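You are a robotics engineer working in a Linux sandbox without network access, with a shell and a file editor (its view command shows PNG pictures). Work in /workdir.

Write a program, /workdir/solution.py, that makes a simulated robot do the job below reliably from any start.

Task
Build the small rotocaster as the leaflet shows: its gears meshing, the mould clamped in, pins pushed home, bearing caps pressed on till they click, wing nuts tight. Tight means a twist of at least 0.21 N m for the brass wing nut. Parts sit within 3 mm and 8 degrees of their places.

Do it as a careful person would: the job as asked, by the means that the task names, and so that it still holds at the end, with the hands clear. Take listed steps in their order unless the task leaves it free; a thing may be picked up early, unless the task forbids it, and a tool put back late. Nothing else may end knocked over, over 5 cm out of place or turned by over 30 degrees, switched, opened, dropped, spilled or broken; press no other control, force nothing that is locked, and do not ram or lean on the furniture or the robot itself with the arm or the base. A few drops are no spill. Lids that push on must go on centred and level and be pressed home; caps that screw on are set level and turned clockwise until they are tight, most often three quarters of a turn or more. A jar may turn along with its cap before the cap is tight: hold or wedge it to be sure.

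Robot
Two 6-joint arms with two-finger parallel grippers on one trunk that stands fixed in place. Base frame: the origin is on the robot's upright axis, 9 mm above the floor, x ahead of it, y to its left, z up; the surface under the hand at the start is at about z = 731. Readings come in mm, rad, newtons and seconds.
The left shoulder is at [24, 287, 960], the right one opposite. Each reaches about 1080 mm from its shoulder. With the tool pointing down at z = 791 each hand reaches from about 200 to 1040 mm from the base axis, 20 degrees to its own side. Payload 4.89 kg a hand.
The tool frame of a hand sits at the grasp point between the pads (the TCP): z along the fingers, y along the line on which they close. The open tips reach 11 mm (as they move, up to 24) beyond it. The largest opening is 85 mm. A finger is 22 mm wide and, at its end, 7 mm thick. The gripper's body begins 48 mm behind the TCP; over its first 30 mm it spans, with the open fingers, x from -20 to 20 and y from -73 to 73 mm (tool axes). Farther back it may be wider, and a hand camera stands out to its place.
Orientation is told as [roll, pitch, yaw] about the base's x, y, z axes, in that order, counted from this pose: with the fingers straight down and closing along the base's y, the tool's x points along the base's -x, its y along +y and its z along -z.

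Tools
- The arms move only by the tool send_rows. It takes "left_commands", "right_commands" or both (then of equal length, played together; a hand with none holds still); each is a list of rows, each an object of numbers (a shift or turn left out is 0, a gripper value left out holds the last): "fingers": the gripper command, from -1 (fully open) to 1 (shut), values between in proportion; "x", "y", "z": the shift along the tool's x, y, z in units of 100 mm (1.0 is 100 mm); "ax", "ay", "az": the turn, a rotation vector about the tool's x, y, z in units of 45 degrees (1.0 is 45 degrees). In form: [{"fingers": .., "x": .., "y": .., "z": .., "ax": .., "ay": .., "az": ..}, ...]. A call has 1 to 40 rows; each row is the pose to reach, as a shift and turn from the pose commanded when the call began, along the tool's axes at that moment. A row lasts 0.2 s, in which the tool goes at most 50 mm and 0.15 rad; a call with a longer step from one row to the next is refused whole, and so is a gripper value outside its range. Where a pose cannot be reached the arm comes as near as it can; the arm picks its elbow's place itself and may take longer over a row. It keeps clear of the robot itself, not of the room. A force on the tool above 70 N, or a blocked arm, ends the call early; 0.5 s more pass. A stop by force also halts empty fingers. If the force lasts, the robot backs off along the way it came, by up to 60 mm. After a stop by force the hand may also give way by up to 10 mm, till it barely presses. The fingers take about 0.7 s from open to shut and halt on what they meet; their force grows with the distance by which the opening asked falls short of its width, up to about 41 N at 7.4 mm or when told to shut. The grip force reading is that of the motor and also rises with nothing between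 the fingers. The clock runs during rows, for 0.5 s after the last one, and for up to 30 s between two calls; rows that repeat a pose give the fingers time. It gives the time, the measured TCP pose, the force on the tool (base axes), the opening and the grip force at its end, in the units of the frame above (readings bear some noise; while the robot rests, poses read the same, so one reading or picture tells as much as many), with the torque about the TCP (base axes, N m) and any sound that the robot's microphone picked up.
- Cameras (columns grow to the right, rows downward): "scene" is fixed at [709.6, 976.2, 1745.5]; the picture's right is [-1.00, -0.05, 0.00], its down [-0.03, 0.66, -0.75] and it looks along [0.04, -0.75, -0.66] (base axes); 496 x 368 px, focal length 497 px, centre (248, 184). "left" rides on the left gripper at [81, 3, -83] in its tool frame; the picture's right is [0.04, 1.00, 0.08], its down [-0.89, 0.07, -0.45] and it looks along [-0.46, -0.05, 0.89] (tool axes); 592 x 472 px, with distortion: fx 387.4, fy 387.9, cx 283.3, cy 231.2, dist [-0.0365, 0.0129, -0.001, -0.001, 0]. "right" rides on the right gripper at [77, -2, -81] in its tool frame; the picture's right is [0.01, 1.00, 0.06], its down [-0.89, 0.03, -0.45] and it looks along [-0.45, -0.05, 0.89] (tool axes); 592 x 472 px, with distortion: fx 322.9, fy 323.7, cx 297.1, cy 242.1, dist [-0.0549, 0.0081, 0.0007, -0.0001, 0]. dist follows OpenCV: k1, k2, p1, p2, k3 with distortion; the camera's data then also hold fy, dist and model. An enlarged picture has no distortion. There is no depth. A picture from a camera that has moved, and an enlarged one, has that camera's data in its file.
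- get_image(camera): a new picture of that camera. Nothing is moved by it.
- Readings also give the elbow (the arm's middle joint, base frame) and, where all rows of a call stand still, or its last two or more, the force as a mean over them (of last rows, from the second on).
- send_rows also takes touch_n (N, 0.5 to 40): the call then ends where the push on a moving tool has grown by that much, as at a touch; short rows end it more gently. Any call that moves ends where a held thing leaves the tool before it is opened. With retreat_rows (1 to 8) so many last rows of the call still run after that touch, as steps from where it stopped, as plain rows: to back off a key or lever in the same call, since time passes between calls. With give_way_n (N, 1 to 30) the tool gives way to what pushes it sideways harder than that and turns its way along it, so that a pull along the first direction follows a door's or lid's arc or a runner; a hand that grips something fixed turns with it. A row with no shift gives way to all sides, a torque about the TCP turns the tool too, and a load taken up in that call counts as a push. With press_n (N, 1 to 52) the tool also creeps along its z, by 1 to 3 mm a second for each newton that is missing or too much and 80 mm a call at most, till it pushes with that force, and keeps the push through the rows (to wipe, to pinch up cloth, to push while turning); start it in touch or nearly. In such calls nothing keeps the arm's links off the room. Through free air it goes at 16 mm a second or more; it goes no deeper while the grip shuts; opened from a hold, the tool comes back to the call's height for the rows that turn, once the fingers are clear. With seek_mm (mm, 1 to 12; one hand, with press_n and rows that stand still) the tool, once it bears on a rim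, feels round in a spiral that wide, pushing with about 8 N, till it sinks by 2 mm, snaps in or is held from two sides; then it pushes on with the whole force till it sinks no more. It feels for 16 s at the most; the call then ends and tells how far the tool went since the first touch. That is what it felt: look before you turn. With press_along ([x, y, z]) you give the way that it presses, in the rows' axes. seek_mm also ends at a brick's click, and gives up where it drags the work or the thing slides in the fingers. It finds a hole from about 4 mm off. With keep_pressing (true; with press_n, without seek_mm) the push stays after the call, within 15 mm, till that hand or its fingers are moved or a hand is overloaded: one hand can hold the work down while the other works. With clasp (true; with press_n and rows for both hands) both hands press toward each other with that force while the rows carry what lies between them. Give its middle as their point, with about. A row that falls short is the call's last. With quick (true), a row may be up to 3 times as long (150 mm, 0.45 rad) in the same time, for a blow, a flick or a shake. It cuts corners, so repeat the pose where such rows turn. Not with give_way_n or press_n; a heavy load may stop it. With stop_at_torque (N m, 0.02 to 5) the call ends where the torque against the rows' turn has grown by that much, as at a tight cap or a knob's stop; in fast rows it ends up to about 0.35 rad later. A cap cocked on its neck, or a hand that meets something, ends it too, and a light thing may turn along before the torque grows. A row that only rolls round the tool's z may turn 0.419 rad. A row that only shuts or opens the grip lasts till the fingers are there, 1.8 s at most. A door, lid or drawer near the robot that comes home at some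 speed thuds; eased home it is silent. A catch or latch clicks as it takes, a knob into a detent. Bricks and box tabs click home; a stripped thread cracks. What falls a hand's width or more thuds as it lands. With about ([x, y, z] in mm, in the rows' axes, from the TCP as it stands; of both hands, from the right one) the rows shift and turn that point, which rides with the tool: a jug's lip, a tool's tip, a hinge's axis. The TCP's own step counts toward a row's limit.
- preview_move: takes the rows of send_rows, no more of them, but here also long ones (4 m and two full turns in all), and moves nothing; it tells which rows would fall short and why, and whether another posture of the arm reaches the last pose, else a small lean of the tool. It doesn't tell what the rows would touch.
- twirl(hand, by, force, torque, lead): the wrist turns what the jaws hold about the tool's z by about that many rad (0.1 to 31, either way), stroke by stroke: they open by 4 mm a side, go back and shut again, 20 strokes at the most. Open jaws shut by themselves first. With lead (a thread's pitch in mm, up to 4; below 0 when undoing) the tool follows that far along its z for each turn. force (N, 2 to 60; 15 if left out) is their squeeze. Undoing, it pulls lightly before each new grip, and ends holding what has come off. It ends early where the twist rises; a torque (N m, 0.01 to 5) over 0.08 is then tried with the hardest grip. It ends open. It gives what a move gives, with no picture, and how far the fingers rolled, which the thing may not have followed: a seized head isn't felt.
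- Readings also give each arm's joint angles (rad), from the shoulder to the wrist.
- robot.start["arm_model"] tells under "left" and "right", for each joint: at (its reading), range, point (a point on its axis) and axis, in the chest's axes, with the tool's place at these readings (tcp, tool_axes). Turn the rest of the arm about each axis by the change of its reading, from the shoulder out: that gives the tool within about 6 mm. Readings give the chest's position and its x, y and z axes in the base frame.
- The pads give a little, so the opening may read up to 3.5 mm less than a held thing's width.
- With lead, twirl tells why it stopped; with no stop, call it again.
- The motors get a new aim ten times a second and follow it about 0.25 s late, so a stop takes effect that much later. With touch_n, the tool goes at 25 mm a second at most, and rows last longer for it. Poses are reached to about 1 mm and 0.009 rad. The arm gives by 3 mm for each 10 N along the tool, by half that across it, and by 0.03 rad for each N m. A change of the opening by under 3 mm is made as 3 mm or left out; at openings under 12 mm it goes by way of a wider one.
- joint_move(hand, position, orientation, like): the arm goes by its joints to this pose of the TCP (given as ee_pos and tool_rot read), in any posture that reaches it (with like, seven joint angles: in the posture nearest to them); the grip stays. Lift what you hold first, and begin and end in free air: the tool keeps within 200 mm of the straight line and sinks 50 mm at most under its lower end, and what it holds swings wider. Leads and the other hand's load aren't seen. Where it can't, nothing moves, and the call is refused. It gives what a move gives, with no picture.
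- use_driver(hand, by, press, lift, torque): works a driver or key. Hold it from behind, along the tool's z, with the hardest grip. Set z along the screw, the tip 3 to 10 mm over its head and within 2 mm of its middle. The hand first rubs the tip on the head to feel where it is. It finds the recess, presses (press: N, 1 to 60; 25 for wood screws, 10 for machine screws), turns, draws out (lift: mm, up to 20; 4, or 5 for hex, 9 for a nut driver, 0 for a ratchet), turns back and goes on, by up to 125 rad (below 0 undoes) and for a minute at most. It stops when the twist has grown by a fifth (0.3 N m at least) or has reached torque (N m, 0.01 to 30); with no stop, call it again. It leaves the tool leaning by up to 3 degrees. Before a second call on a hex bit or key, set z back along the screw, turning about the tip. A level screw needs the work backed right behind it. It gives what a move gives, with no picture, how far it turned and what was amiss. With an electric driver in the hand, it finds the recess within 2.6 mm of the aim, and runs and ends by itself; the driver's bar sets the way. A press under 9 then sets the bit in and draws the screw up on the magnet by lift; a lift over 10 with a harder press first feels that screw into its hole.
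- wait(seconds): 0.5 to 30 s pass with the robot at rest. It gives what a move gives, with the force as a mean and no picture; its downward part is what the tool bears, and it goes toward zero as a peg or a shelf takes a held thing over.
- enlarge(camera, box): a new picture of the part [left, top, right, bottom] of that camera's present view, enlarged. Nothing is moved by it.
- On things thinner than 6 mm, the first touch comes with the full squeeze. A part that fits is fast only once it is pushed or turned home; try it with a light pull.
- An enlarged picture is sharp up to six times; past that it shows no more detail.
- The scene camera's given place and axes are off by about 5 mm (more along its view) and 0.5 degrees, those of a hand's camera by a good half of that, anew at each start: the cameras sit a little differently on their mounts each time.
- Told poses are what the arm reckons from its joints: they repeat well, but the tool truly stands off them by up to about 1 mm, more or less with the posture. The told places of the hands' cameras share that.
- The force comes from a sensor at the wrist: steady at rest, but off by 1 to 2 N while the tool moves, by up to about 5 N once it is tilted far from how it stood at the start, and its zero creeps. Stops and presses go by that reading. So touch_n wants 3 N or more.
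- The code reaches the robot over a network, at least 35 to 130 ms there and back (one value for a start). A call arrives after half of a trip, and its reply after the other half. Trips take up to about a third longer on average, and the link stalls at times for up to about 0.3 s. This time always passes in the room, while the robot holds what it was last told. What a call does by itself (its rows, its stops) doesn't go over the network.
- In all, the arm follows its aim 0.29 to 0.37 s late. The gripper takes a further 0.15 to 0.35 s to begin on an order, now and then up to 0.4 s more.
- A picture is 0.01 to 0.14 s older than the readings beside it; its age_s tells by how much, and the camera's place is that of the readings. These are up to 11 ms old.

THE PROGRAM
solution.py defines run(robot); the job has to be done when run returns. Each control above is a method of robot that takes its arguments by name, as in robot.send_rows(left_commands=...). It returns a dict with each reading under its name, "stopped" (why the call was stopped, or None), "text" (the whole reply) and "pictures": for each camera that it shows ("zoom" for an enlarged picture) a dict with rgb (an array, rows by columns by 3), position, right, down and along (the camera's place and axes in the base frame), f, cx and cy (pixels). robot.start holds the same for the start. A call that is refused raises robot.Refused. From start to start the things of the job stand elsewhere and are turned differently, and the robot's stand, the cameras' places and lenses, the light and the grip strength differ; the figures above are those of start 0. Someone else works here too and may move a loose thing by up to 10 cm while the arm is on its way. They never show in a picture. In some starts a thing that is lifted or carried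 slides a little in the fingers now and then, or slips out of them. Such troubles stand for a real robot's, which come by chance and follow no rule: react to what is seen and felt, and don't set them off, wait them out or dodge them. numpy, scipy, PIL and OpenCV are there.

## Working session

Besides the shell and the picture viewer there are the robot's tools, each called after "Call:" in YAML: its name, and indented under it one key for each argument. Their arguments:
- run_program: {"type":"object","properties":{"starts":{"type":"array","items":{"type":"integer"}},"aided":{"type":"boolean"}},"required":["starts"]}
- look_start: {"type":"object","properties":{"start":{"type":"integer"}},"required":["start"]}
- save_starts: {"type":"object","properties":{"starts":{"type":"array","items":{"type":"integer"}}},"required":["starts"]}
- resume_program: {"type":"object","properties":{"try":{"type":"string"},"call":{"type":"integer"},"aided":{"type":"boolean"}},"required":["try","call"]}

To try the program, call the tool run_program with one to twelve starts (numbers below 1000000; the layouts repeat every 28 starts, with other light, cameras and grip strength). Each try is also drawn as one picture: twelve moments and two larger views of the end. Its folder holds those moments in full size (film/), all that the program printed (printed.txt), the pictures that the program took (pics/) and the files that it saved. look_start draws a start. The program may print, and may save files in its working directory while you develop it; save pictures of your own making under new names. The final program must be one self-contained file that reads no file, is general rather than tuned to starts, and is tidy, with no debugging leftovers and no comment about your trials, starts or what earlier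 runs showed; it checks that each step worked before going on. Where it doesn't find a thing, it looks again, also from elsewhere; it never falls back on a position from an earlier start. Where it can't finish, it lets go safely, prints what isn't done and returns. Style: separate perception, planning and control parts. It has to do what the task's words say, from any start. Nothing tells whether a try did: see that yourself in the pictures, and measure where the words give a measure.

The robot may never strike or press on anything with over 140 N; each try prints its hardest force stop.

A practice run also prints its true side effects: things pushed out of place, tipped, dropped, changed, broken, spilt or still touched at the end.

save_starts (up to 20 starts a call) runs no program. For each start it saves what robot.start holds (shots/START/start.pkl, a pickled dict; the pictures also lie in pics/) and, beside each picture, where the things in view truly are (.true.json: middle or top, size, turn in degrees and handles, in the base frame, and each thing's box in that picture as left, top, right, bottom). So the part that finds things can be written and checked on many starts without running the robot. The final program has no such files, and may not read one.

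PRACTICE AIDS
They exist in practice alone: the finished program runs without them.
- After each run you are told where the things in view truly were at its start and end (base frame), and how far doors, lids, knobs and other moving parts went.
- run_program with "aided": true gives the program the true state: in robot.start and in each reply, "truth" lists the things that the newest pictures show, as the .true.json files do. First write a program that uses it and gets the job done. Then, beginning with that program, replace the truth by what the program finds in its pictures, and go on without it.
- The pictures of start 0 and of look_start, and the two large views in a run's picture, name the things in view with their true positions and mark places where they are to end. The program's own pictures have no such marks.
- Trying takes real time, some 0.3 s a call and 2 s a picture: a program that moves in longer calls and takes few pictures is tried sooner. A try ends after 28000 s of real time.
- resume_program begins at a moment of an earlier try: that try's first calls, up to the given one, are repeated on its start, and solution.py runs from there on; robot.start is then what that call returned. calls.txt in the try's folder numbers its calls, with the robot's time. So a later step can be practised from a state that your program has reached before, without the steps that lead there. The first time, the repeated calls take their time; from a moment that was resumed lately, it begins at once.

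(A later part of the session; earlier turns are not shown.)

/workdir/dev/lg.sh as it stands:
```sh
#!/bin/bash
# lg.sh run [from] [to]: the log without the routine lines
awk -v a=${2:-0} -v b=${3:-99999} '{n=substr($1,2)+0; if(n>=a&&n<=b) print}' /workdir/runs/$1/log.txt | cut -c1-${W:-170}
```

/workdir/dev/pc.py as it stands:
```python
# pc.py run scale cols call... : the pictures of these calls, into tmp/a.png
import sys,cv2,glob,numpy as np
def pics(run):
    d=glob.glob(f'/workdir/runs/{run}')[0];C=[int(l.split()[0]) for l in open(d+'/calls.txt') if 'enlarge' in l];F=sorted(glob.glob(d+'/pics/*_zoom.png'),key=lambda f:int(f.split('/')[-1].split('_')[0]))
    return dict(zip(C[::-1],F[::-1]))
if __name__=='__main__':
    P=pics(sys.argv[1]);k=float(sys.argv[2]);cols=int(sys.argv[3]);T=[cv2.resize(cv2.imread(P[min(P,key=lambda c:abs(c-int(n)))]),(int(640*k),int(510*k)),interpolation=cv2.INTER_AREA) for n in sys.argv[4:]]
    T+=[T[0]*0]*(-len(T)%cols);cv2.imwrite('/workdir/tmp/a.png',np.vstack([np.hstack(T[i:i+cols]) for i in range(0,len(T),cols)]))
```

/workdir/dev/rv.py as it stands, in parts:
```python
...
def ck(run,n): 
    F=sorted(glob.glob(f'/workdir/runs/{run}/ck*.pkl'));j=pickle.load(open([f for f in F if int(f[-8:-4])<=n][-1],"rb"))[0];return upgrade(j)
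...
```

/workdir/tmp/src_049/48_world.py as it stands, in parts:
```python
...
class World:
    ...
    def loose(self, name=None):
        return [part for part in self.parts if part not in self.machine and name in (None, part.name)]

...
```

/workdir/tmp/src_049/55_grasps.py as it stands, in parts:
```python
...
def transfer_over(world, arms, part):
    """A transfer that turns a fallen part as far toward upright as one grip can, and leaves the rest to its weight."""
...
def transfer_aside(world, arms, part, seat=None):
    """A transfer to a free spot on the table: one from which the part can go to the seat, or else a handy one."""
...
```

```bash
cd /workdir; cat src/55_*.py
```

```text
# ======================================================================================================================
# Planning: grasps, and places to set parts down
# ======================================================================================================================

APPROACH, LIFT = 55.0, 30.0
TIP_ROOM = 1.3
BRACING_WIDTH = 32


@dataclass
class Grasps:
    """Ways to hold a part: the tool's poses in its frame, the widths held and how poor each is.

    With a skew, the hand comes turned about the upright. The closing fingers turn a narrow part into line, and hold a
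    wide one between their edges.
    """
    frames: np.ndarray
    widths: np.ndarray
    costs: np.ndarray
    points: np.ndarray
    skews: np.ndarray

    def __getitem__(self, index):
        return Grasps(self.frames[index], self.widths[index], self.costs[index], self.points[index], self.skews[index])

    @property
    def skewed_widths(self):
        return self.widths / np.cos(self.skews) + 22 * np.abs(np.tan(self.skews))

    def tools(self, frame, skewed=False):
        tools = frame @ self.frames
        if skewed:
            pivots, spins = apply(frame, self.points), turns(self.skews[..., None] * Z)
            tools[..., :3, 3] -= pivots
            tools[..., :3, :] = spins @ tools[..., :3, :]
            tools[..., :3, 3] += pivots
        return tools

    def lowest(self, frame):
        """The height of the gripper's lowest point for each grasp on a part at the frame."""
        tools = self.tools(frame)
        heights = tools[:, 2, 3].copy()
        for width in np.unique(self.widths):
            corners = gripper_boxes(round(width)).corners.reshape(-1, 3)
            heights[self.widths == width] += (tools[self.widths == width, 2, :3] @ corners.T).min(1)
        return heights


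@lru_cache(maxsize=None)
def all_grasps(name, scale, skews, offsets):
    pinches = {}
    for pinch, same in itertools.product(KIT[name].pinches, Part(name, scale, np.eye(4)).same_poses(np.eye(4))):
        point, axis = apply(same, np.multiply(pinch.point, scale)), same[:3, :3] @ pinch.axis
        pinches[tuple(np.r_[point, np.abs(axis)].round(1))] = replace(pinch, point=point, axis=axis)
    rows = []
    for pinch, side, angle in itertools.product(pinches.values(), SIDES, range(0, 360, 10)):
        closing = side * pinch.axis
        pointing = turn(angle * DEG * closing) @ frame_along(closing)[:, 0]
        axes = np.stack([cross(closing, pointing), closing, pointing], 1)
        depths, width = [depth for depth in (11, 8, 6, 4, 2, 0, -2.5) if depth >= pinch.depth], pinch.width * scale
        for depth, skew, offset in itertools.product(depths, skews, offsets):
            rows.append((pose(pinch.point + axes @ (offset, 0, depth - tip_reach(width)), axes), width,
                         pinch.cost + (11 - depth + abs(offset)) / 6 + (9 + width / 6) * abs(skew),
                         pinch.point, skew))
    return Grasps(*map(np.array, zip(*rows)))


def grasps_of(part, skews=(0.0,), offsets=(0,)):
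    return all_grasps(part.name, round(part.scale, 4), skews, offsets)


@dataclass
class Station:
    """A grasp at work in one place: the part's pose, the tool's, the opening for coming and going, and its cost."""
    frame: np.ndarray
    tool: np.ndarray
    opening: float
    cost: float


@dataclass
class Transfer:
    """How an arm takes a part and where it puts it: into a seat, or else aside. It may be pressed on, not gripped."""
    arm: object
    part: Part
    grasp: Grasps
    pick: Station
    put: Station
    seat: Seat = None
    is_pressed: bool = False

    @property
    def cost(self):
        return self.grasp.costs + self.pick.cost + self.put.cost


@dataclass
class Place:
    """A pose at which an arm is to take or leave a part, which leaves or comes by the lead.

    The hand needs so much room there, may lean and roll so far, and hold widths in a range. A lasting place must
    still be within reach once the whole machine stands. A part that is drawn there passes other poses first.
    """
    world: World
    arm: object
    part: Part
    frame: np.ndarray
    lead: np.ndarray
    is_pick: bool = False
    is_lasting: bool = False
    room: float = 2.5
    lean: float = 1.61
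    roll: float = np.pi
    widths: tuple = (0, WIDEST)
    passes: tuple = ()

    @cached_property
    def obstacles(self):
        to_come = [working_room(self.world.base.at(self.world.site), with_hands=False)] * self.is_lasting
        return Boxes.join([self.world.obstacles([self.part], with_table=False), *to_come])

    def costs(self, grasps):
        """What each grasp costs here, by the arm's reach and the table alone."""
        model, tools = self.arm.model, grasps.tools(self.frame, self.is_pick)
        led = tools.copy()
        led[:, :3, 3] += self.lead
        tips = inverse(self.world.table.edge) @ backed_off(tools, -tip_reach(10))
        off_table = self.world.works_at_edge & (tips[:, 0, 3] < -10) & (tips[:, 0, 2] > 0.9)
        sound = ((off_table | (grasps.lowest(self.frame) > self.world.floor + TIP_ROOM)) & (model.slack(led) > 0)
                 & (model.slack(backed_off(tools, APPROACH)) > 0) & (-tools[:, 2, 2] > np.cos(self.lean) - 1e-3)
                 & (model.roll(tools) < self.roll) & (grasps.widths == np.clip(grasps.widths, *self.widths)))
        for frame in self.passes:
            sound &= model.slack(grasps.tools(frame)) > 0
        return np.where(sound, strain(model, tools) + self.arm.dislike(tools), np.inf)

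    def station(self, grasp, cost):
        """The grasp at work here, or None where there is no room for it."""
        tool, own = grasp.tools(self.frame, self.is_pick), self.part.at(self.frame).boxes
        if gripper_boxes(round(grasp.widths + 3)).moved(grasp.frames).gap(self.part.shape.boxes, 2) < 0.5:
            return None
        if gripper_boxes(round(grasp.widths)).moved(tool).gap(self.obstacles, 2) < 0.3:
            return None
        if self.arm.model.links(tool).gap(self.world.obstacles(self.world.parts), 5) < 4:
            return None
        is_skewed = self.is_pick and grasp.skews != 0
        if is_skewed and self.part.at(tool @ inverse(grasp.frames)).boxes.gap(self.obstacles, 6) < 5:
            return None
        if any(self.arm.body(frame @ grasp.frames, grasp.widths).gap(self.obstacles, 12) < 4 * self.room
               for frame in self.passes):
            return None
        for spare in (18, 11, 6, 4):
            opening = spare + (grasp.skewed_widths if is_skewed else grasp.widths)
            if opening > WIDEST or gripper_boxes(round(opening)).moved(tool).gap(own, 3) < 1.5:
                continue
            if all(self.arm.body(at, opening).gap(self.obstacles, 5) > self.room for at in (
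                    tool, backed_off(tool, APPROACH / 2), backed_off(tool, APPROACH), shifted(tool, self.lead))):
                return Station(self.frame, tool, opening, cost)
        return None

    def best(self, grasps, most):
        """The cheapest grasps that have room here, one for each way of pointing, with their stations."""
        costs, chosen = self.costs(grasps), {}
        for k in np.argsort(costs + grasps.costs)[:min(np.isfinite(costs).sum(), 1500)]:
            key = tuple(np.r_[grasps.frames[k, :3, 1:3].ravel(), grasps.skews[k]].round(2))
            if len(chosen) < most and key not in chosen and (station := self.station(grasps[k], costs[k])):
                chosen[key] = k, station
        return grasps[[k for k, _ in chosen.values()]], [station for _, station in chosen.values()]


def pick_place(world, arm, part, is_lasting=False):
    return Place(world, arm, part, part.pose, LIFT * Z, is_pick=True, is_lasting=is_lasting)


def standing_grasps(part, skews=(0.0,)):
    """The grasps with which the part can stand upright on the table."""
    grasps = grasps_of(part, skews)
    return grasps[grasps.lowest(laid_down(part, np.eye(3), np.zeros(3)).pose) > TIP_ROOM]


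def stays_in_reach(world, arms, part):
    """Whether the part can still be taken once the whole machine stands."""
    return any(pick_place(world, arm, part, is_lasting=True).best(grasps_of(part), 1)[1] for arm in arms)


def seat_places(world, arm, part, seat):
    host = world.host(seat)
    if seat.backing and seat.direction(host)[1] * arm.model.side > 0:
        return []
    lead = -seat.direction(host) * (seat.depth + 20)
    limits = {"lean": 0.05, "roll": -1.8, "widths": (10, 20)} if seat.name == "wing nut" else {"lean": 1.0}
    return [Place(world, arm, part, frame, lead, room=1.2, **limits) for frame in seat.poses(part, host)]


def cheapest_transfer(pairs, grasps, seat=None, limit=7.5, tries=1000):
    """The cheapest transfer among pairs of places to pick from and to put at, or None."""
    part = pairs[0][0].part
    costs = np.array([(pick.costs(grasps), put.costs(grasps)) for pick, put in pairs])
    totals = costs.sum(1) + grasps.costs
    for index in np.argsort(totals, axis=None)[:min((totals < limit).sum(), tries)]:
        pair, k = np.unravel_index(index, totals.shape)
        pick = pairs[pair][0].station(grasps[k], costs[pair, 0, k])
        put = pick and pairs[pair][1].station(grasps[k], costs[pair, 1, k])
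        if put:
            return Transfer(pairs[pair][0].arm, part, grasps[k], pick, put, seat)
    return None


def transfer_to_seat(world, arms, part, seat):
    pairs = [(pick_place(world, arm, part), put) for arm in arms for put in seat_places(world, arm, part, seat)]
    return cheapest_transfer(pairs, grasps_of(part), seat)


def poses_on_the_way(start, goal):
    shares = np.linspace(0, 1, int(norm(difference(goal, start) * np.repeat([1, 100], 3)) / 25) + 1)
    return [between(start, goal, share) for share in shares[1:]]


def level_transfer(world, arms, part, frame, grasps=None, room=2.5):
    """A transfer in which the part isn't lifted. It is held where it has furthest to go, as the rest may lag behind."""
    pairs = [(Place(world, arm, part, part.pose, Z, room=room),
              Place(world, arm, part, frame, Z, room=room, passes=poses_on_the_way(part.pose, frame))) for arm in arms]
    grasps = grasps or grasps_of(part)
    ways = norm(apply(frame, grasps.points) - apply(part.pose, grasps.points))
    return cheapest_transfer(pairs, replace(grasps, costs=grasps.costs + (ways.max() - ways) / 40))


def pressed_transfer(world, arms, part, frame, points, width, room):
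    """A transfer in which the finger tips, so far apart, bear down on one of some points and take a part along."""
    rows = []
    for point, pitch, yaw in itertools.product(points, (0, 0.4, -0.4, 0.8, -0.8), range(0, 360, 20)):
        tool = tool_down(point + 3 * Z, 0, pitch, yaw * DEG)
        tool = tool @ pose((11 * np.sign(tool[2, 0].round(3)), 0, -tip_reach(width)))
        cost = 3.5 * norm(point - np.mean(points, 0)) / part.shape.radius
        rows.append((inverse(part.pose) @ tool, width, cost, part.shape.centre, 0.0))
    transfer = level_transfer(world, arms, part, frame, Grasps(*map(np.array, zip(*rows))), room)
    return transfer and replace(transfer, pick=replace(transfer.pick, opening=width), is_pressed=True)


def raking_transfers(world, arms, part):
    """Yields transfers that push or draw a low part out from where the fingers can't get round it.

    There is some chance in their order, so that a new try goes another way.
    """
    obstacles, options = world.obstacles([part], with_table=False), []
    top, bottom = (np.r_[part.centre[:2], side * part.boxes.reach(side * Z)] for side in SIDES)
    for distance, angle in itertools.product((40, 80, 150), range(0, 360, 15)):
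        ahead, aside, _ = turn(angle * DEG * Z) @ world.base.pose[:3, :3].T
        frames = [shifted(part.pose, step * ahead) for step in range(0, distance + 1, 10)]
        gaps = [part.at(frame).boxes.gap(obstacles, 30) for frame in frames]
        rim = world.table.room_at(part.at(frames[-1]).corners)
        if min(gaps) > min(gaps[0], 0) - 1.5 and top[2] < world.floor + 60 and rim > 20:
            behind = bottom - (part.boxes.reach(-ahead) + bottom @ ahead + 14) * ahead
            cost = frames[-1][0, 3] / 20 + distance / 10 - gaps[-1] + 1000 / rim
            options += [(DICE.normal(cost + extra, 3), frames[-1], [point + mm * aside for mm in (0, 6, -6)])
                        for point, extra in ((behind, 0), (top, 5))]
    for _, frame, points in sorted(options, key=lambda option: option[0])[:60]:
        yield pressed_transfer(world, arms, part, frame, points, 2, room=1)


def has_room(world, arm, tool):
    """Whether the arm can take a pose without touching anything but its load."""
    return arm.model.slack(tool) > 0 and arm.body(tool).gap(world.obstacles([arm.held]), 2) > -1


def way_from_under(world, arm):
    """The shortest shift along the table after which the held part can be lifted without catching on anything."""
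    obstacles = world.obstacles([arm.held], with_table=False)
    load = Boxes.join([arm.held.boxes, gripper_boxes(round(arm.width)).moved(arm.tool)])
    enough = min(load.gap(obstacles, 1), -1) - 1

    def room(way):
        steps = np.r_[np.linspace(0, way, 8), np.linspace(way, way + LIFT * Z, 8)]
        return min(enough, *(load.moved(pose(step)).gap(obstacles, 1) for step in steps))

    ways = [0 * X] + [distance * turn(angle * DEG * Z)[0] for distance in (15, 35, 60) for angle in range(0, 360, 20)]
    return ways[0] if room(ways[0]) == enough else max(ways, key=room)


def touching_station(world, arm, points, outward, attitudes, busy):
    """The best station at which the arm's finger tips come from a side to one of some points, or None.

    The arm keeps out of the room in which the other one is busy.
    """
    obstacles, stations = Boxes.join([world.obstacles([arm.other.held]), *busy]), []
    for point, attitude in itertools.product(points, attitudes):
        corners = gripper_boxes(BRACING_WIDTH).corners.reshape(-1, 3) @ attitude.T
        tool = pose(point - corners[corners @ outward < (corners @ outward).min() + 0.1].mean(0), attitude)
        if all(arm.model.slack(at) > 0 and arm.body(at, BRACING_WIDTH).gap(obstacles, 5) > 2.5
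               for at in (shifted(tool, back * outward) for back in (4.5, 15, LIFT))):
            stations.append(Station(world.base.pose, tool, BRACING_WIDTH, strain(arm.model, tool)))
    return min(stations, key=lambda station: station.cost, default=None)


def bracing(world, transfer):
    """The station at which the other arm's finger tips stand right behind the seat's backing, or None."""
    arm, way, attitudes = transfer.arm, transfer.seat.direction(world.host(transfer.seat)), []
    for lean, skew, side in itertools.product(range(20, 61, 10), (0, 10, -10, 20, -20), SIDES):
        across = turn(skew * DEG * way) @ unit(cross(Z, way))
        pointing = turn(lean * DEG * across) @ cross(across, way)
        attitudes.append(np.stack([side * cross(across, pointing), side * across, pointing], 1))
    backing = apply(world.base.pose, np.multiply(transfer.seat.backing, world.scale))
    return touching_station(world, arm.other, [backing], way, attitudes, [arm.body(transfer.put.tool)])


def holding_down(world, transfer):
    """The station at which the other arm's finger tips bear on a corner of the base while a nut is turned, or None."""
    arm = transfer.arm
    bodies = [arm.body(transfer.pick.tool @ pose(rotation=turn(angle * DEG * Z))) for angle in range(0, 360, 20)]
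    corners = apply(world.base.pose, world.scale * np.array([(-140 * arm.model.side, 78 * s, 20) for s in SIDES]))
    attitudes = [tool_down(0 * X, 0, pitch * DEG, yaw * DEG)[:3, :3]
                 for pitch in (20, 35, 50, -20, -35, -50) for yaw in range(0, 360, 20)]
    return touching_station(world, arm.other, corners, Z, attitudes, [body.grown(25) for body in bodies])


def free_spots(world, part, toward, attitude=np.eye(3), is_lasting=True):
    """Yields lists of poses at which the part can stand apart from all else, those near a point first.

    Tight spots come last. One that needn't last may lie in the room for the work, for a small part on the base.
    """
    others = Boxes.join([world.obstacles([part], with_table=False), *world.lane])
    kept_free = Boxes.join([swept_room(world.base, world.site), working_room(world.base.at(world.site))])
    places = np.array([(x, y, world.floor) for x in range(560, 1070, 25) for y in range(-900, 901, 25)])
    crowded = world.table.covered(world.besides(part), 30)
    places = places[~crowded[tuple(world.table.grid.index(places).T)] & (world.table.room_at(places[:, None]) > 40)]
    places = [(place, others) for place in sorted(places, key=lambda place: norm(place[:2] - toward[:2]))]
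    if not is_lasting and part.shape.radius < 40:
        places.insert(0, (apply(world.base.pose, 20 * world.scale * Z), world.obstacles([part, world.base], False)))
    margins = np.array([25 if attitude[2, 2] > 0.95 else 80, 28 if part.shape.radius < 110 else 15])
    for (rim, apart), (position, others) in itertools.product((margins, margins / 2), places):
        spots = [laid_down(part, turn(yaw * DEG * Z) @ attitude, position) for yaw in range(0, 360, 30)]
        spots = [spot.pose for spot in spots if world.table.room_at(spot.corners) > rim
                 and (not is_lasting or spot.boxes.gap(kept_free) > 12) and spot.boxes.gap(others) > apart]
        if spots:
            yield spots


def resting_attitude(part, grip, width):
    """The attitude nearest to upright in which a part can be let down on the table with a grip."""
    for tilt, same in itertools.product(np.linspace(0, np.pi, 37), part.same_poses(np.eye(4))):
        closing, pointing = (same @ grip)[:3, 1:3].T
        attitude = turn(tilt * unit(cross(pointing, -Z) + 1e-3 * closing)) @ same[:3, :3]
        tool = laid_down(part, attitude, np.zeros(3)).pose @ grip
        if tool[2, 2] < -0.4 and gripper_boxes(round(width)).moved(tool).reach(-Z) < 7:
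            break
    return attitude


def disorder(part, attitude):
    """How far from upright a part is in an attitude, and above all once it has fallen from there onto a face."""
    ups = np.array([frame[2, :3] for frame in part.same_poses(pose(rotation=attitude))])
    up = ups[ups[:, 2].argmax()]
    fallen = unit((unit(up / (part.shape.high - part.shape.low))) ** 5)
    return np.arccos(np.clip([up[2], fallen[2]], -1, 1)) @ (0.3, 0.7)


def resting_station(world, arm, part, grip, width):
    """A station at which the arm can let the part down as nearly upright as the grip allows, or None.

    The part may sink onto a finger and trail after the hand, so it needs room on that side too.
    """
    obstacles, opening = world.obstacles([part], with_table=False), min(WIDEST, width + 12)
    attitude, toward = resting_attitude(part, grip, width), np.r_[720, part.centre[1]]
    for spots in itertools.islice(free_spots(world, part, toward, attitude), 150):
        frame = min(spots, key=lambda spot: strain(arm.model, spot @ grip))
        tool = frame @ grip
        tool = shifted(tool, max(0, world.floor + TIP_ROOM + arm.body(tool, opening).reach(-Z),
                                 world.floor + TIP_ROOM + arm.body(tool, width).reach(-Z)) * Z)
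        trailed = part.at(shifted(frame, -APPROACH * tool[:3, 2] * (1, 1, 0)))
        if trailed.boxes.gap(obstacles) > 12 and all(
                arm.model.slack(at) > 10 and arm.body(at, opening).gap(obstacles, 6) > 5
                for at in (tool, shifted(tool, LIFT * Z), backed_off(tool, APPROACH))):
            return Station(frame, tool, opening, 0)
    return None


def transfer_over(world, arms, part):
    """A transfer that turns a fallen part as far toward upright as one grip can, and leaves the rest to its weight."""
    options = []
    for arm in arms:
        grasps, stations = pick_place(world, arm, part).best(grasps_of(part, offsets=(0, 8, -8)), 40)
        for k, station in enumerate(stations):
            tilt = disorder(part, resting_attitude(part, grasps.frames[k], grasps.widths[k]))
            options.append((station.cost + grasps.costs[k] + 8 * tilt, arm, grasps[k], station))
    for _, arm, grasp, station in sorted(options, key=lambda option: option[0])[:5]:
        if put := resting_station(world, arm, part, grasp.frames, grasp.widths):
            return Transfer(arm, part, grasp, station, put)
    return None


def transfer_aside(world, arms, part, seat=None):
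    """A transfer to a free spot on the table: one from which the part can go to the seat, or else a handy one."""
    def choices(places, grasps, most):
        return [entry for place in places if (entry := (place.arm, *place.best(grasps, most)))[2]]

    def cheapest(entries, spot):
        options = []
        for arm, grasps, stations in entries:
            place = Place(world, arm, part, spot, LIFT * Z, is_lasting=not seat, room=4)
            options += [(cost + grasps.costs[k] + stations[k].cost, place, grasps[k], stations[k], cost)
                        for k, cost in enumerate(place.costs(grasps)) if cost < np.inf]
        for _, place, grasp, station, cost in sorted(options, key=lambda option: option[0])[:6]:
            if there := place.station(grasp, cost):
                return Transfer(place.arm, part, grasp, station, there)
        return None

    part.pose = max(part.same_poses(part.pose), key=lambda frame: frame[2, 2].round(1))
    plain, starts = standing_grasps(part), [pick_place(world, arm, part) for arm in arms]
    picks = choices(starts, plain, 60) or choices(starts, standing_grasps(part, (-0.25, 0.25, -0.5, 0.5)), 60)
    sequels = seat and choices([place for arm in arms for place in seat_places(world, arm, part, seat)], plain, 20)
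    if not picks or seat and not sequels:
        return None
    best, least = None, np.inf
    toward = np.r_[700, 0] if seat else np.r_[min(part.centre[0], 750), part.centre[1]]
    for count, spots in enumerate(free_spots(world, part, toward, is_lasting=not seat)):
        for spot in spots:
            first = cheapest(picks, spot)
            second = first and first.cost < least and (cheapest(sequels, spot) if seat else first.put)
            if second and first.cost + second.cost + count / 20 < least:
                best, least = first, first.cost + second.cost + count / 20
        if least < 4 + count / 3:
            break
    return best


def working_room(base, with_hands=True):
    """The room that the machine takes up, with that of the hands at work on its ends."""
    solids = [box(356, 206, (0, 250)), box(356, 256, (90, 250))]
    if with_hands:
        solids += [box(440, 90, (26, 70)), box(520, 60, (26, 70)), box(540, 110, (70, 110)), box(590, 190, (110, 250))]
    boxes = Boxes.of(solids)
    return replace(boxes, centres=boxes.centres * base.scale, halves=boxes.halves * base.scale).moved(base.pose)


def swept_room(base, site):
    return Boxes.join([working_room(base.at(between(base.pose, site, share)), False) for share in np.linspace(0, 1, 5)])
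```

```bash
cd /workdir; cat src/57_*.py; cat src/80_*.py; grep -n "upright" src/20_*.py; cat dev/t3.py
```

```text
# ======================================================================================================================
# Planning: the order of the transfers, and the machine's site
# ======================================================================================================================

def parts_in(world, room):
    return sorted((part for part in world.loose() if part.boxes.gap(room, 2) < 0), key=lambda part: -part.shape.radius)


def parts_in_the_way(world):
    """The parts that the base would come too near to on its way to the site, and nearer than it is."""
    swept, taken = swept_room(world.base, world.site), working_room(world.base, with_hands=False)
    return [part for part in parts_in(world, swept) if part.boxes.gap(swept, 2) < part.boxes.gap(taken, 2) - 1.5]


def lanes_to_edge(world, board):
    """Yields ways to draw a flat board till its top juts over the table's edge: (cost, first stop, room, blockers).

    A level hand reaches the edge only between the shoulders. From elsewhere the board is then drawn along the edge.
    """
    edge, fixed = world.table.edge, world.obstacles(world.loose(), with_table=False)
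    (x, y, z), foot = apply(inverse(edge), board.centre), -board.pose[:3, 2] @ edge[:3, :3]
    spin = -np.arctan2(foot[1], foot[0]) * Z
    for aside, bend in itertools.product(range(-600, 601, 30), (0, 0.4, 1)):
        goal = nudged(board.pose, np.r_[edge[:3, :3] @ (18 - x, aside, 0), spin], board.centre)
        stop = nudged(board.pose, np.r_[aside * edge[:3, 1], bend * spin], board.centre) if bend * aside else goal
        frames = [*poses_on_the_way(board.pose, stop), *poses_on_the_way(stop, goal), goal]
        lane = [board.at(frame).boxes.grown(min(4 * count, 12)) for count, frame in enumerate(frames)]
        beyond = max(0, abs(goal[1, 3]) - 380)
        if (beyond <= 180 * (x > 60) and Boxes.join(lane).gap(fixed, 1) > (-2 if z < 20 else -14)
                and world.table.room_at(apply(edge, np.array([[120, y + aside, 0]]))) > 100):
            blockers = [part for part in parts_in(world, Boxes.join(lane)) if part is not board]
            cost = len(lane) / 8 + 2 * (beyond > 0) + sum(1 + (part.shape.radius / 70) ** 2 for part in blockers)
            yield cost, stop, lane, blockers


def transfer_away(world, arms, part):
    return transfer_aside(world, arms, part) or not part.is_upright and transfer_over(world, arms, part)


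def transfers_to_edge(world, arms, board):
    """Yields transfers that get a board that lies flat on toward the table's edge, where its faces can be gripped."""
    top = np.r_[board.centre[:2], board.boxes.reach(Z)]
    edges = (board.pose[:3, :3] * (board.shape.high - board.shape.low)).T[1:] * (1, 1, 0)
    points = [top + shares @ edges for shares in itertools.product((0, 0.3, -0.3), repeat=2)]
    for _, stop, lane, blockers in sorted(lanes_to_edge(world, board), key=lambda entry: entry[0])[:8]:
        clearing, cleared = copy.copy(world), copy.copy(world)
        clearing.lane, cleared.parts = lane, world.besides(*blockers)
        if wipe := pressed_transfer(cleared, arms, board, stop, points, 75, room=2.5):
            moves = [transfer_away(clearing, arms, part) for part in blockers]
            yield all(moves) and [*moves, wipe][0]


def freeing_transfers(world, arms, parts, seat=None):
    """Yields transfers that take one of the parts to a free spot, or else one of their neighbours."""
    yield from (transfer_aside(world, arms, part, seat) for part in parts)
    yield from (transfer_over(world, arms, part) for part in parts if not part.is_upright)
    for board in (part for part in parts if part.name == "rest" and abs(part.pose[2, 0]) > 0.9):
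        yield from transfers_to_edge(world, arms, board)
    for other in sorted(world.loose(), key=lambda other: other.shape.radius):
        if other not in parts and any(other.boxes.gap(part.boxes) < 15 for part in parts):
            yield transfer_aside(world, arms, other)
    yield from (transfer_over(world, arms, part) for part in parts if part.is_upright)
    for part in parts:
        yield from raking_transfers(world, arms, part)


def tidying_transfers(world, arms, seat):
    """Yields transfers for the parts that are in the way of the work, or would get out of reach."""
    def is_worth_moving(part):
        return world.moved.count(part.name) < 3 * part.kind.count and not world.entered_host(part)

    stranded = (part for part in world.loose() if part.name != seat.name and not stays_in_reach(world, arms, part))
    for part in filter(is_worth_moving, itertools.chain(parts_in(world, working_room(world.base)), stranded)):
        yield transfer_away(world, arms, part)
        if part.boxes.gap(world.base.boxes) < 8:
            yield from (move for move in freeing_transfers(world, arms, [part]) if move and is_worth_moving(move.part))


def transfers_for(world, arms, seat):
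    """Yields transfers that get the work on toward filling a seat, the best first; None for each that is impossible."""
    way_to_site = 0 if world.built else norm(world.base.corners - world.base.at(world.site).corners).max()
    if way_to_site > 25:
        if blockers := parts_in_the_way(world):
            yield from freeing_transfers(world, arms, blockers)
        else:
            yield level_transfer(world, arms, world.base, world.site)
        if way_to_site > 70:
            return
    world.site = world.base.pose
    started = [part for part in world.loose(seat.name) if seat.guides(part, world.host(seat))]
    parts = started or [part for part in world.loose(seat.name) if not world.entered_host(part)]
    direct = min(filter(None, (transfer_to_seat(world, arms, part, seat) for part in parts)),
                 key=lambda transfer: transfer.cost, default=None)
    yield from (transfer for transfer in tidying_transfers(world, arms, seat)
                if not (transfer and direct and transfer.part is direct.part))
    yield direct
    if not started:
        yield from freeing_transfers(world, arms, parts, seat)


def next_transfer(world, arms, seat):
    return next(filter(None, transfers_for(world, arms, seat)), None)


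def rehearse(world, arms, site):
    """Goes through the job in the mind, with the base drawn to a site, and tells what it costs."""
    world, cost = copy.deepcopy(world), 0
    world.site = site
    for seat in SEATS:
        while seat not in world.built and world.loose(seat.name) and world.host(seat):
            transfer = next_transfer(world, arms, seat)
            if not transfer or len(world.moved) > 20 or transfer.seat and seat.backing and not bracing(world, transfer):
                return 1000 * (len(SEATS) - len(world.built))
            transfer.part.pose = transfer.put.frame
            cost += transfer.cost ** 2 / 8
            if transfer.seat:
                world.built[seat] = transfer.part
            elif transfer.part is not world.base:
                world.moved.append(transfer.part.name)
                cost += 1 + (transfer.part.shape.radius / 60) ** 2
    return cost


def likely_sites(world, arms):
    """Poses for the base, the crank's end to the left, as (rough cost, unease of the arms there, pose)."""
    studs, ends = world.scale * np.array([[(0, 47, 230), (0, -47, 230)], [(185, -40, 185), (-200, 0, 150)]])
    for x, y, yaw in itertools.product(range(660, 881, 20), range(-250, 251, 25), range(70, 111, 5)):
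        site = pose((x, y, world.floor), turn(yaw * DEG * Z))
        slack = min(*(max(arm.model.slack(tool_down(stud)) for arm in arms) for stud in apply(site, studs)),
                    *(arm.model.slack(tool_down(end)) + 15 for arm, end in zip(arms, apply(site, ends))))
        if slack > 25 and world.table.room_at(world.base.at(site).corners) > 20:
            unease = max(0, 90 - slack) / 25 + ((y + 40) / 120) ** 2 + ((yaw - 90) / 20) ** 2
            blockers = parts_in(world, Boxes.join([swept_room(world.base, site), working_room(world.base.at(site))]))
            yield unease + sum(0.6 + (part.shape.radius / 70) ** 2 for part in blockers), unease, site


def choose_site(world, arms):
    """Rehearses the job for some unlike sites, and gives the one at which it goes best."""
    tried = []
    for _, unease, site in sorted(likely_sites(world, arms), key=lambda entry: entry[0]):
        if all(norm(world.base.at(site).corners - world.base.at(other).corners).max() > 50 for _, other in tried):
            tried.append((2 * unease + rehearse(world, arms, site), site))
            trace("site", site[:2, 3], np.arctan2(site[1, 0], site[0, 0]) / DEG, unease, tried[-1][0])
        if len(tried) > 12 or sum(cost < 1000 for cost, _ in tried) > 2:
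            break
    return min(tried, key=lambda entry: entry[0], default=(0, world.base.pose))[1]
# ======================================================================================================================
# The job
# ======================================================================================================================

MOST_SETBACKS_IN_A_ROW, MOST_STEPS = 10, 120


class Job:
    """Works through the leaflet, each time doing the first thing that is left to do."""

    def __init__(self, robot):
        self.rig = Rig(robot)
        self.arms = self.rig.arms
        self.world = self.fitter = None
        self.tight_nuts = []
        self.centrings = 0
        self.is_checked = False

    def look_over(self):
        self.world = World([arm.camera for arm in self.arms], survey(self.rig))
        self.fitter = Fitter(self.arms, self.world)
        try:
            for name in self.world.missing():
                self.fitter.search_all_over(name)
        finally:
            self.world.site = choose_site(self.world, self.arms)

    def advance(self, seat):
        """Does the next thing toward filling the seat."""
        world, fitter = self.world, self.fitter
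        self.is_checked = False
        if not world.loose(seat.name):
            if not fitter.search_all_over(seat.name):
                raise Setback(f"the {seat.name} wasn't found")
        elif not (transfer := next_transfer(world, self.arms, seat)):
            world.site = world.site if world.built else choose_site(world, self.arms)
            world.forget_doubtful(seat.name)
            raise Setback(f"there is no way to get the {seat.name} to its seat")
        elif transfer.part is world.base:
            if not any(map(fitter.search_all_over, world.missing())):
                fitter.slide(transfer)
        elif transfer.is_pressed:
            fitter.wipe(transfer)
        elif not transfer.seat:
            fitter.move_aside(transfer)
        elif world.entered_host(transfer.part):
            fitter.finish(transfer)
        else:
            fitter.fit_in(transfer)

    def tighten(self, seat):
        if not (transfer := transfer_to_seat(self.world, self.arms, self.world.built[seat], seat)):
            raise Setback("a wing nut can't be reached")
        self.fitter.turn_tight(transfer)
        self.tight_nuts.append(transfer.part)

    def check(self):
        """Looks the machine over. Where the work has shifted the frames along their axle, they are set back."""
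        world = self.world
        self.fitter.inspect()
        self.is_checked = True
        if len(world.built) < len(SEATS) or self.centrings > 2:
            return
        frame = world.built[AXLE_SEAT]
        way = -AXLE_SEAT.offset(frame, world.base)[0] * world.base.pose[:3, 0]
        trace("frames off", way)
        if norm(way) > 1 and (transfer := level_transfer(world, self.arms, frame, shifted(frame.pose, way), room=1)):
            self.is_checked, self.centrings = False, self.centrings + 1
            self.fitter.ease_over(transfer, way)

    def left_to_do(self):
        """The steps that are left, as (what it is, how it is done). Both nuts are run down, then tightened."""
        if not self.world:
            return [("find the parts and build the machine", self.look_over)]
        steps = []
        for seat in SEATS:
            if seat is SEATS[-1]:
                steps += [("tighten a wing nut", partial(self.tighten, nut)) for nut in reversed(SEATS)
                          if nut.name == "wing nut" and self.world.built.get(nut) not in self.tight_nuts]
            if seat not in self.world.built:
                steps.append((f"fit the {seat.name}", partial(self.advance, seat)))
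        return steps + [("check the machine", self.check)] * (not self.is_checked)

    def work(self):
        setbacks = 0
        for _ in range(MOST_STEPS):
            trace("checkpoint", self)
            count = len(self.left_to_do())
            try:
                if self.world:
                    self.fitter.free_hands()
                    if setbacks % 4 == 3:
                        self.world.forget_doubtful()
                    self.fitter.keep_track()
                if not self.left_to_do():
                    return
                self.left_to_do()[0][1]()
                setbacks *= len(self.left_to_do()) == count
            except Setback as setback:
                trace("setback", setback)
                setbacks += 1
                if setbacks > MOST_SETBACKS_IN_A_ROW:
                    raise
                print(f"Once more: {setback}.")
            for arm in self.arms:
                arm.whim = DICE.normal(0, 0.3 * min(setbacks // 2, 2), (3, 3))
        raise Setback("the work got no further")

    def withdraw(self):
        """Sets down what the hands hold and takes them away from the work."""
        if self.fitter:
            self.fitter.free_hands()
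            for arm in 2 * self.arms:
                self.fitter.park(arm)


def run(robot):
    job = Job(robot)
    for step in (job.work, job.withdraw):
        try:
            step()
        except Setback as setback:
            print(f"Stopped: {setback}.")
    left = [what for what, _ in job.left_to_do()]
    print(f"Not done: {', '.join(left)}." if left else "The rotocaster is built.")
55:    "upright": Kind(
152:    def is_upright(self):
240:    *(Seat("upright", "base", (145 * s, 0, 20), 34, play=(0.7, 0.7, 0.1, 0.03, 0.03, 0.02)) for s in SIDES),
245:    *(Seat("long cap", "upright", (0, 0, 116), 10) for s in SIDES),
from rv import *
run,n=sys.argv[1],int(sys.argv[2])
j=ck(run,n);w=j.world
seat=[s for s in SEATS if s not in w.built][0]
for k in range(6):
    t0=time.time();t=next_transfer(w,j.arms,seat)
    if not t: print('none',time.time()-t0);break
    print(t.part.name,t.arm.hand,t.is_pressed,t.seat and t.seat.name,t.pick.tool[:3,3],t.pick.tool[:3,2],t.put.frame[:3,3],t.put.frame[2,:3],round(time.time()-t0))
    t.part.pose=t.put.frame;w.works_at_edge|=t.is_pressed and t.part.name=="rest"
    if t.seat: break
```

```bash
cd /workdir; W=200 dev/lg.sh 051_start207 480 580 | head -120
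```

```text
[481] confirm inner frame 0.75
[481] == built 1 t 966 real 1447
[483] review inner frame 0.74 0.78 0.47
[483] review crank 0.67 0.51 2.0
[483] review short cap 0.89 0.51 3.14
[483] review short cap 0.92 0.52 0.86
[483] review pin 0.68 0.92 2.2
[483] review wing nut 0.57 0.59 2.17
[483] review wing nut 0.45 0.69 7.66
[483] machine 0.87 225 [ 2.72  3.62  0.    0.   -0.   -0.02]
[489] machine 0.0 0 [0. 0. 0. 0. 0. 0.]
[489] review inner frame 0.7 2.35 0.78
[489] review long cap 0.91 1.55 0.51
[489] review short cap 0.77 0.53 3.11
[489] spot upright 0.81 1.52 [1017.65 -305.17  751.71]
[495] stray upright 0.85 1.45 [1017.54 -305.01    8.45] [-1. -0.  0.] True
[497] confirm upright 0.82
[500] grip upright right 0.1 2.5 1.5 20.4
[501] drawn [-0.04 -0.31  1.26] False
[506] == built 1 t 1018 real 1493 upright
[508] review mould 0.52 0.63 2.63
[508] review crank 0.61 0.56 2.78
[508] review short cap 0.89 0.51 4.01
[508] review pin 0.67 0.9 2.43
[508] review wing nut 0.55 0.6 2.44
[508] review wing nut 0.43 0.69 4.43
[508] machine 0.83 225 [ 0.12  0.05  0.    0.   -0.    0.  ]
[514] machine 0.91 390 [ 0.43 -0.54 -0.    0.   -0.   -0.  ]
[514] review rest 0.79 1.47 0.63
[514] review rest 0.71 0.98 1.58
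[514] review inner frame 0.65 1.84 0.89
[514] review mould 0.81 1.58 1.58
[514] review clamp bar 0.94 0.91 0.81
[514] review long cap 0.88 1.53 0.68
[514] spot upright 0.86 1.47 [ 766.9  -327.48  751.47]
[520] stray upright 0.87 1.49 [ 766.8  -327.59    8.14] [ 1. -0.  0.] True
[522] confirm upright 0.83
[525] grip upright right -0.2 1.6 1.5 20.51
[526] drawn [-0.57  0.36  2.54] False
[531] == built 1 t 1068 real 1533 upright
[533] review mould 0.53 0.63 4.77
[533] review crank 0.63 0.56 2.28
[533] review short cap 0.9 0.51 1.81
[533] review pin 0.67 0.92 2.01
[533] review wing nut 0.55 0.57 1.8
[533] review wing nut 0.44 0.7 7.99
[533] machine 0.85 225 [-0.43  0.61  0.    0.   -0.    0.  ]
[539] machine 0.93 729 [ 0.21 -0.98 -0.   -0.   -0.   -0.  ]
[539] review rest 0.82 1.54 0.55
[539] review rest 0.72 0.83 1.43
[539] review inner frame 0.67 1.75 1.07
[539] review mould 0.85 1.58 2.94
[539] review clamp bar 0.92 0.79 0.86
[539] review long cap 0.54 0.52 1.08
[539] review long cap 0.94 1.35 0.94
[539] review short cap 0.81 0.61 1.26
[539] spot upright 0.84 1.42 [ 769.38 -328.34  751.72]
[545] stray upright 0.87 1.39 [ 769.04 -328.51    8.58] [ 1.   -0.01  0.01] True
[547] confirm upright 0.84
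[550] grip upright right 0.1 3.06 2.83 10.21
[551] drawn [-0.1   0.43  1.58] False
[556] == built 1 t 1119 real 1582 upright
[558] review mould 0.76 0.63 4.24
[558] review crank 0.64 0.56 1.8
[558] review short cap 0.92 0.51 1.59
[558] review pin 0.69 0.91 2.11
[558] review wing nut 0.56 0.58 1.9
[558] review wing nut 0.45 0.69 5.93
[558] machine 0.86 225 [-0.23  0.93  0.    0.   -0.   -0.  ]
[564] machine 0.9 475 [ 0.48 -0.5  -0.    0.   -0.   -0.01]
[564] review rest 0.78 1.69 0.5
[564] review rest 0.71 1.31 1.0
[564] review inner frame 0.68 1.67 0.5
[564] review mould 0.76 1.59 3.17
[564] review clamp bar 0.94 1.5 0.49
[564] review long cap 0.87 1.49 0.55
[564] review short cap 0.9 0.84 0.91
[564] spot upright 0.89 1.48 [ 751.72 -298.64  751.73]
[570] stray upright 0.83 1.48 [ 751.74 -298.58    7.99] [-1.   -0.    0.01] True
[572] confirm upright 0.82
[575] grip upright right -0.2 1.29 1.17 10.32
[576] drawn [-0.05  0.04  1.5 ] False
```

```bash
cd /workdir; sed -n 1,75p src/20_*.py; sed -n 135,175p src/20_*.py; grep -n "def move_aside" -A32 src/70_*.py
```

```text
# ======================================================================================================================
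# The kit
# ======================================================================================================================
# Each part is drawn as it stands in the machine: x along the base toward the crank, y toward the gears, z up.

SIDES = (1, -1)
HALF_TURN = turn(np.pi * Z)
UPSIDE_DOWN = turn(np.pi * X)


@dataclass
class Pinch:
    """A place where the pads can hold a part.

    It has a middle, a line of closing, a width, a cost for how poor it is, and the least depth of the tips beyond it.
    """
    point: tuple
    axis: np.ndarray
    width: float
    cost: float = 0.0
    depth: float = -2.5


@dataclass
class Kind:
    """A kind of part.

    Alike lists the turns that leave it the same, and the spacing is that of its edges' samples. Some kinds look the
    same upside down.
    """
    count: int
    solids: list
    pinches: list
    alike: tuple = ()
    spacing: float = 3.0
    hides_its_top: bool = False


def both_sides(make):
    return [item for side in SIDES for item in make(side)]


KIT = {
    "rest": Kind(
        2, [box(18, 156, (0, 108.8), "orange", 1.2)],
        [Pinch((0, y, 96), X, 18, abs(y) / 40) for y in (0, 30, -30, 62, -62)],
        (HALF_TURN,), 6, hides_its_top=True),
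    "base": Kind(
        1, [box(340, 190, (0, 20), "pine", 0.8)] + both_sides(lambda s: [
            box((124 * s, 166 * s), 88, (20, 54), "pine", 0.8), box((135.5 * s, 154.5 * s), 57, (20, 54)),
            rod((124 * s, 0, 41), s * X, 42, 9), box((40.5 * s, 59.5 * s), 157, (9, 20)),
            rod((145 * s, 36.3, 54), Z, 0.3, 8, "steel"), rod((145 * s, -36.3, 54), Z, 0.3, 8, "steel")]),
        [Pinch((145, y, 41), X, 42, abs(y) / 60) for y in (0, 30, -30)],
        (HALF_TURN,), 6),
    "upright": Kind(
        2, [box(18, 56, (0, 116), "pine", 1.2), box(18, 11, (105, 116), None, 1.2), rod((-9, 0, 21.6), X, 18, 9)]
        + both_sides(lambda s: [rod((0, 18 * s, 116), Z, 10, 6, "beech", 1.5)]),
        [Pinch((0, 0, 100), Y, 56), Pinch((0, 0, 94), X, 18, 0.2)]
        + both_sides(lambda s: [Pinch((0, 16 * s, 100), X, 18, 0.6)]),
        (HALF_TURN,)),
    "inner frame": Kind(
        1, [box(140, 108, (0, 12), "beech", 0.8), box(88, 52, (6, 12)),
            rod((0, -54, 12), -Y, 28, 8, "steel"), rod((0, 54, 12), Y, 46.5, 8, "steel"),
            rough(rod((0, 100.5, 12), Y, 5, 13, "brass")), rough(rod((0, 105.5, 12), Y, 2.5, 22, "brass"))]
        + both_sides(lambda s: [
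            box(140, (40 * s, 54 * s), (12, 24), "beech", 0.8), box((56 * s, 70 * s), 80, (12, 24), "beech", 0.8),
            rod((0, 54 * s, 12), s * Y, 9, 16, "steel"), rod((0, 47 * s, 24), Z, 47.4, 6, "steel", 1)]),
        both_sides(lambda s: [Pinch((63 * s, 0, 15.5), X, 14), Pinch((0, 47 * s, 52), Y, 6, 3),
                              Pinch((60 * s, 0, 12), Z, 24, 2)]),
        spacing=4),
    "outer frame": Kind(
        1, [box((156, 176), 8, (8, 16), "steel", 0.5), rough(box((-118, -110), (-10, 103), (1.2, 22.8), "black")),
            rod((-110, 92.7, 12), X, 86, 6, "steel"), rod((-24, 92.7, 12), X, 10, 12, "brass"),
            rough(rod((-14, 92.7, 12), X, 2.5, 22, "brass")), rough(rod((-11.5, 92.7, 12), X, 5, 13, "brass")),
            box((-97, -87), (80, 100), (5, 19), "steel", 0.5), box((-45, -35), (80, 100), (5, 19), "steel", 0.5)]
    @property
    def shape(self):
        return shape_of(self.name, round(self.scale, 4))

    @property
    def centre(self):
        return apply(self.pose, self.shape.centre)

    @property
    def corners(self):
        return apply(self.pose, self.shape.corners)

    @property
    def boxes(self):
        return self.shape.boxes.moved(self.pose)

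    @property
    def is_upright(self):
        return max(frame[2, 2] for frame in self.same_poses(self.pose)) > 0.98

    def at(self, frame):
        return replace(self, pose=frame)

    def turned(self, frame, rotation):
        """A pose of the part, turned about the middle of its main solid."""
        middle = self.shape.solids[0].centre
        return frame @ pose(middle - rotation @ middle, rotation)

    def same_poses(self, frame):
        """The poses that are as good as the given one."""
        return [frame] + [self.turned(frame, rotation) for rotation in self.kind.alike]

    def lookalike_poses(self, frame):
        """The poses in which the part looks as it does in the given one."""
        return self.same_poses(frame) + self.same_poses(self.turned(frame, UPSIDE_DOWN)) * self.kind.hides_its_top

    def nearest_pose(self, frames):
        return max(frames, key=lambda frame: np.sum(frame[:3, :3] * self.pose[:3, :3]))

    def blocks(self, eye, points):
        """For each point, whether the part lies between it and the eye."""
74:    def move_aside(self, transfer):
75-        self.world.moved.append(transfer.part.name)
76-        self.carry(transfer, LIFT * Z)
77-        self.set_down(transfer.arm, transfer.put)
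78-
79-    def put_away(self, arm):
80-        """Sets what the arm holds down on a free spot."""
81-        if not (station := resting_station(self.world, arm, arm.held, inverse(arm.hold), arm.width)):
82-            raise Setback(f"there is no place to set the {arm.held.name} down")
83-        self.travel(arm, shifted(station.tool, LIFT * Z))
84-        self.set_down(arm, station)
85-
86-    def free_hands(self):
87-        for arm in self.arms:
88-            if arm.held:
89-                self.put_away(arm)
90-            if arm.dropped:
91-                trace("dropped", arm.dropped.name, arm.dropped.centre - Z * self.world.floor)
92-                if arm.dropped is not self.world.base:
93-                    self.world.forget(arm.dropped)
94-                arm.dropped = None
95-                self.back_off(arm)
96-
97-    def slide(self, transfer):
98-        """Draws a part over the table to its new place."""
99-        arm, part = transfer.arm, transfer.part
100-        self.park(arm.other)
101-        self.grip(transfer)
102-        stopped = arm.move(shifted(transfer.put.tool, Z), 8, touch_n=30)
103-        self.release(arm, transfer.put.opening)
104-        self.world.confirm(part, arm.look())
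105-        if stopped:
106-            self.inspect()
```

```bash
cd /workdir/dev; export OMP_NUM_THREADS=1 OPENBLAS_NUM_THREADS=1; ls ../runs/051_start207/ck* | tr '\n' ' ' | sed 's#../runs/051_start207/##g'; cat > t5.py <<'E'
from rv import *
run,n=sys.argv[1],int(sys.argv[2])
j=ck(run,n);w=j.world
np.set_printoptions(precision=2,suppress=True,linewidth=160)
for p in w.loose("upright"):
    print(p.pose, p.is_upright)
    if p.is_upright: continue
    t=transfer_aside(w,j.arms,p)
    print('aside',t and (t.grasp.frames,t.grasp.widths))
    t=transfer_over(w,j.arms,p)
    if t: print('over',t.arm.hand,t.grasp.frames,t.grasp.widths,t.grasp.points,'\n',t.pick.tool,'\n',t.put.frame,'\n',t.put.tool)
E
python3 t5.py 051_start207 531; grep -n "" ../runs/051_start207/calls.txt | sed -n '520,532p' | cut -c1-250
```

```text
ck0000.pkl ck0033.pkl ck0048.pkl ck0062.pkl ck0076.pkl ck0090.pkl ck0104.pkl ck0118.pkl ck0132.pkl ck0144.pkl ck0156.pkl ck0170.pkl ck0192.pkl ck0202.pkl ck0219.pkl ck0234.pkl ck0238.pkl ck0259.pkl ck0280.pkl ck0301.pkl ck0327.pkl ck0349.pkl ck0371.pkl ck0392.pkl ck0413.pkl ck0434.pkl ck0455.pkl ck0481.pkl ck0506.pkl ck0531.pkl ck0556.pkl ck0581.pkl ck0606.pkl ck0631.pkl ck0656.pkl ck0681.pkl ck0706.pkl ck0731.pkl ck0756.pkl ck0781.pkl ck0806.pkl ck0844.pkl ck0870.pkl ck0895.pkl ck0920.pkl ck0945.pkl ck0965.pkl ck0991.pkl ck1016.pkl ck1041.pkl ck1066.pkl ck1091.pkl ck1116.pkl ck1141.pkl ck1166.pkl ck1191.pkl ck1216.pkl ck1241.pkl ck1266.pkl ck1291.pkl ck1316.pkl ck1341.pkl ck1366.pkl ck1391.pkl ck1416.pkl ck1441.pkl ck1466.pkl ck1491.pkl ck1516.pkl ck1541.pkl ck1566.pkl ck1591.pkl ck1616.pkl ck1641.pkl ck1666.pkl ck1691.pkl ck1716.pkl ck1741.pkl ck1766.pkl ck1791.pkl ck1816.pkl ck1841.pkl ck1866.pkl ck1891.pkl ck1916.pkl ck1941.pkl ck1966.pkl ck1991.pkl ck2016.pkl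 ck2041.pkl ck2066.pkl ck2087.pkl ck2113.pkl ck2138.pkl ck2163.pkl ck2188.pkl ck2213.pkl ck2238.pkl ck2263.pkl ck2288.pkl ck2313.pkl ck2338.pkl ck2363.pkl ck2388.pkl ck2413.pkl ck2438.pkl ck2463.pkl ck2488.pkl ck2513.pkl ck2538.pkl ck2563.pkl ck2583.pkl ck2609.pkl ck2634.pkl ck2659.pkl ck2684.pkl ck2709.pkl ck2734.pkl ck2759.pkl ck2784.pkl 520:520 1046.3 s enlarge
521:521 1050.9 s send_rows
522:522 1051.0 s enlarge
523:523 1052.1 s send_rows
524:524 1054.2 s send_rows
525:525 1056.4 s send_rows
526:526 1058.3 s send_rows
527:527 1061.2 s send_rows
528:528 1062.5 s send_rows
529:529 1065.2 s send_rows
530:530 1066.8 s send_rows
531:531 1068.3 s send_rows
532:532 1068.4 s enlarge
```

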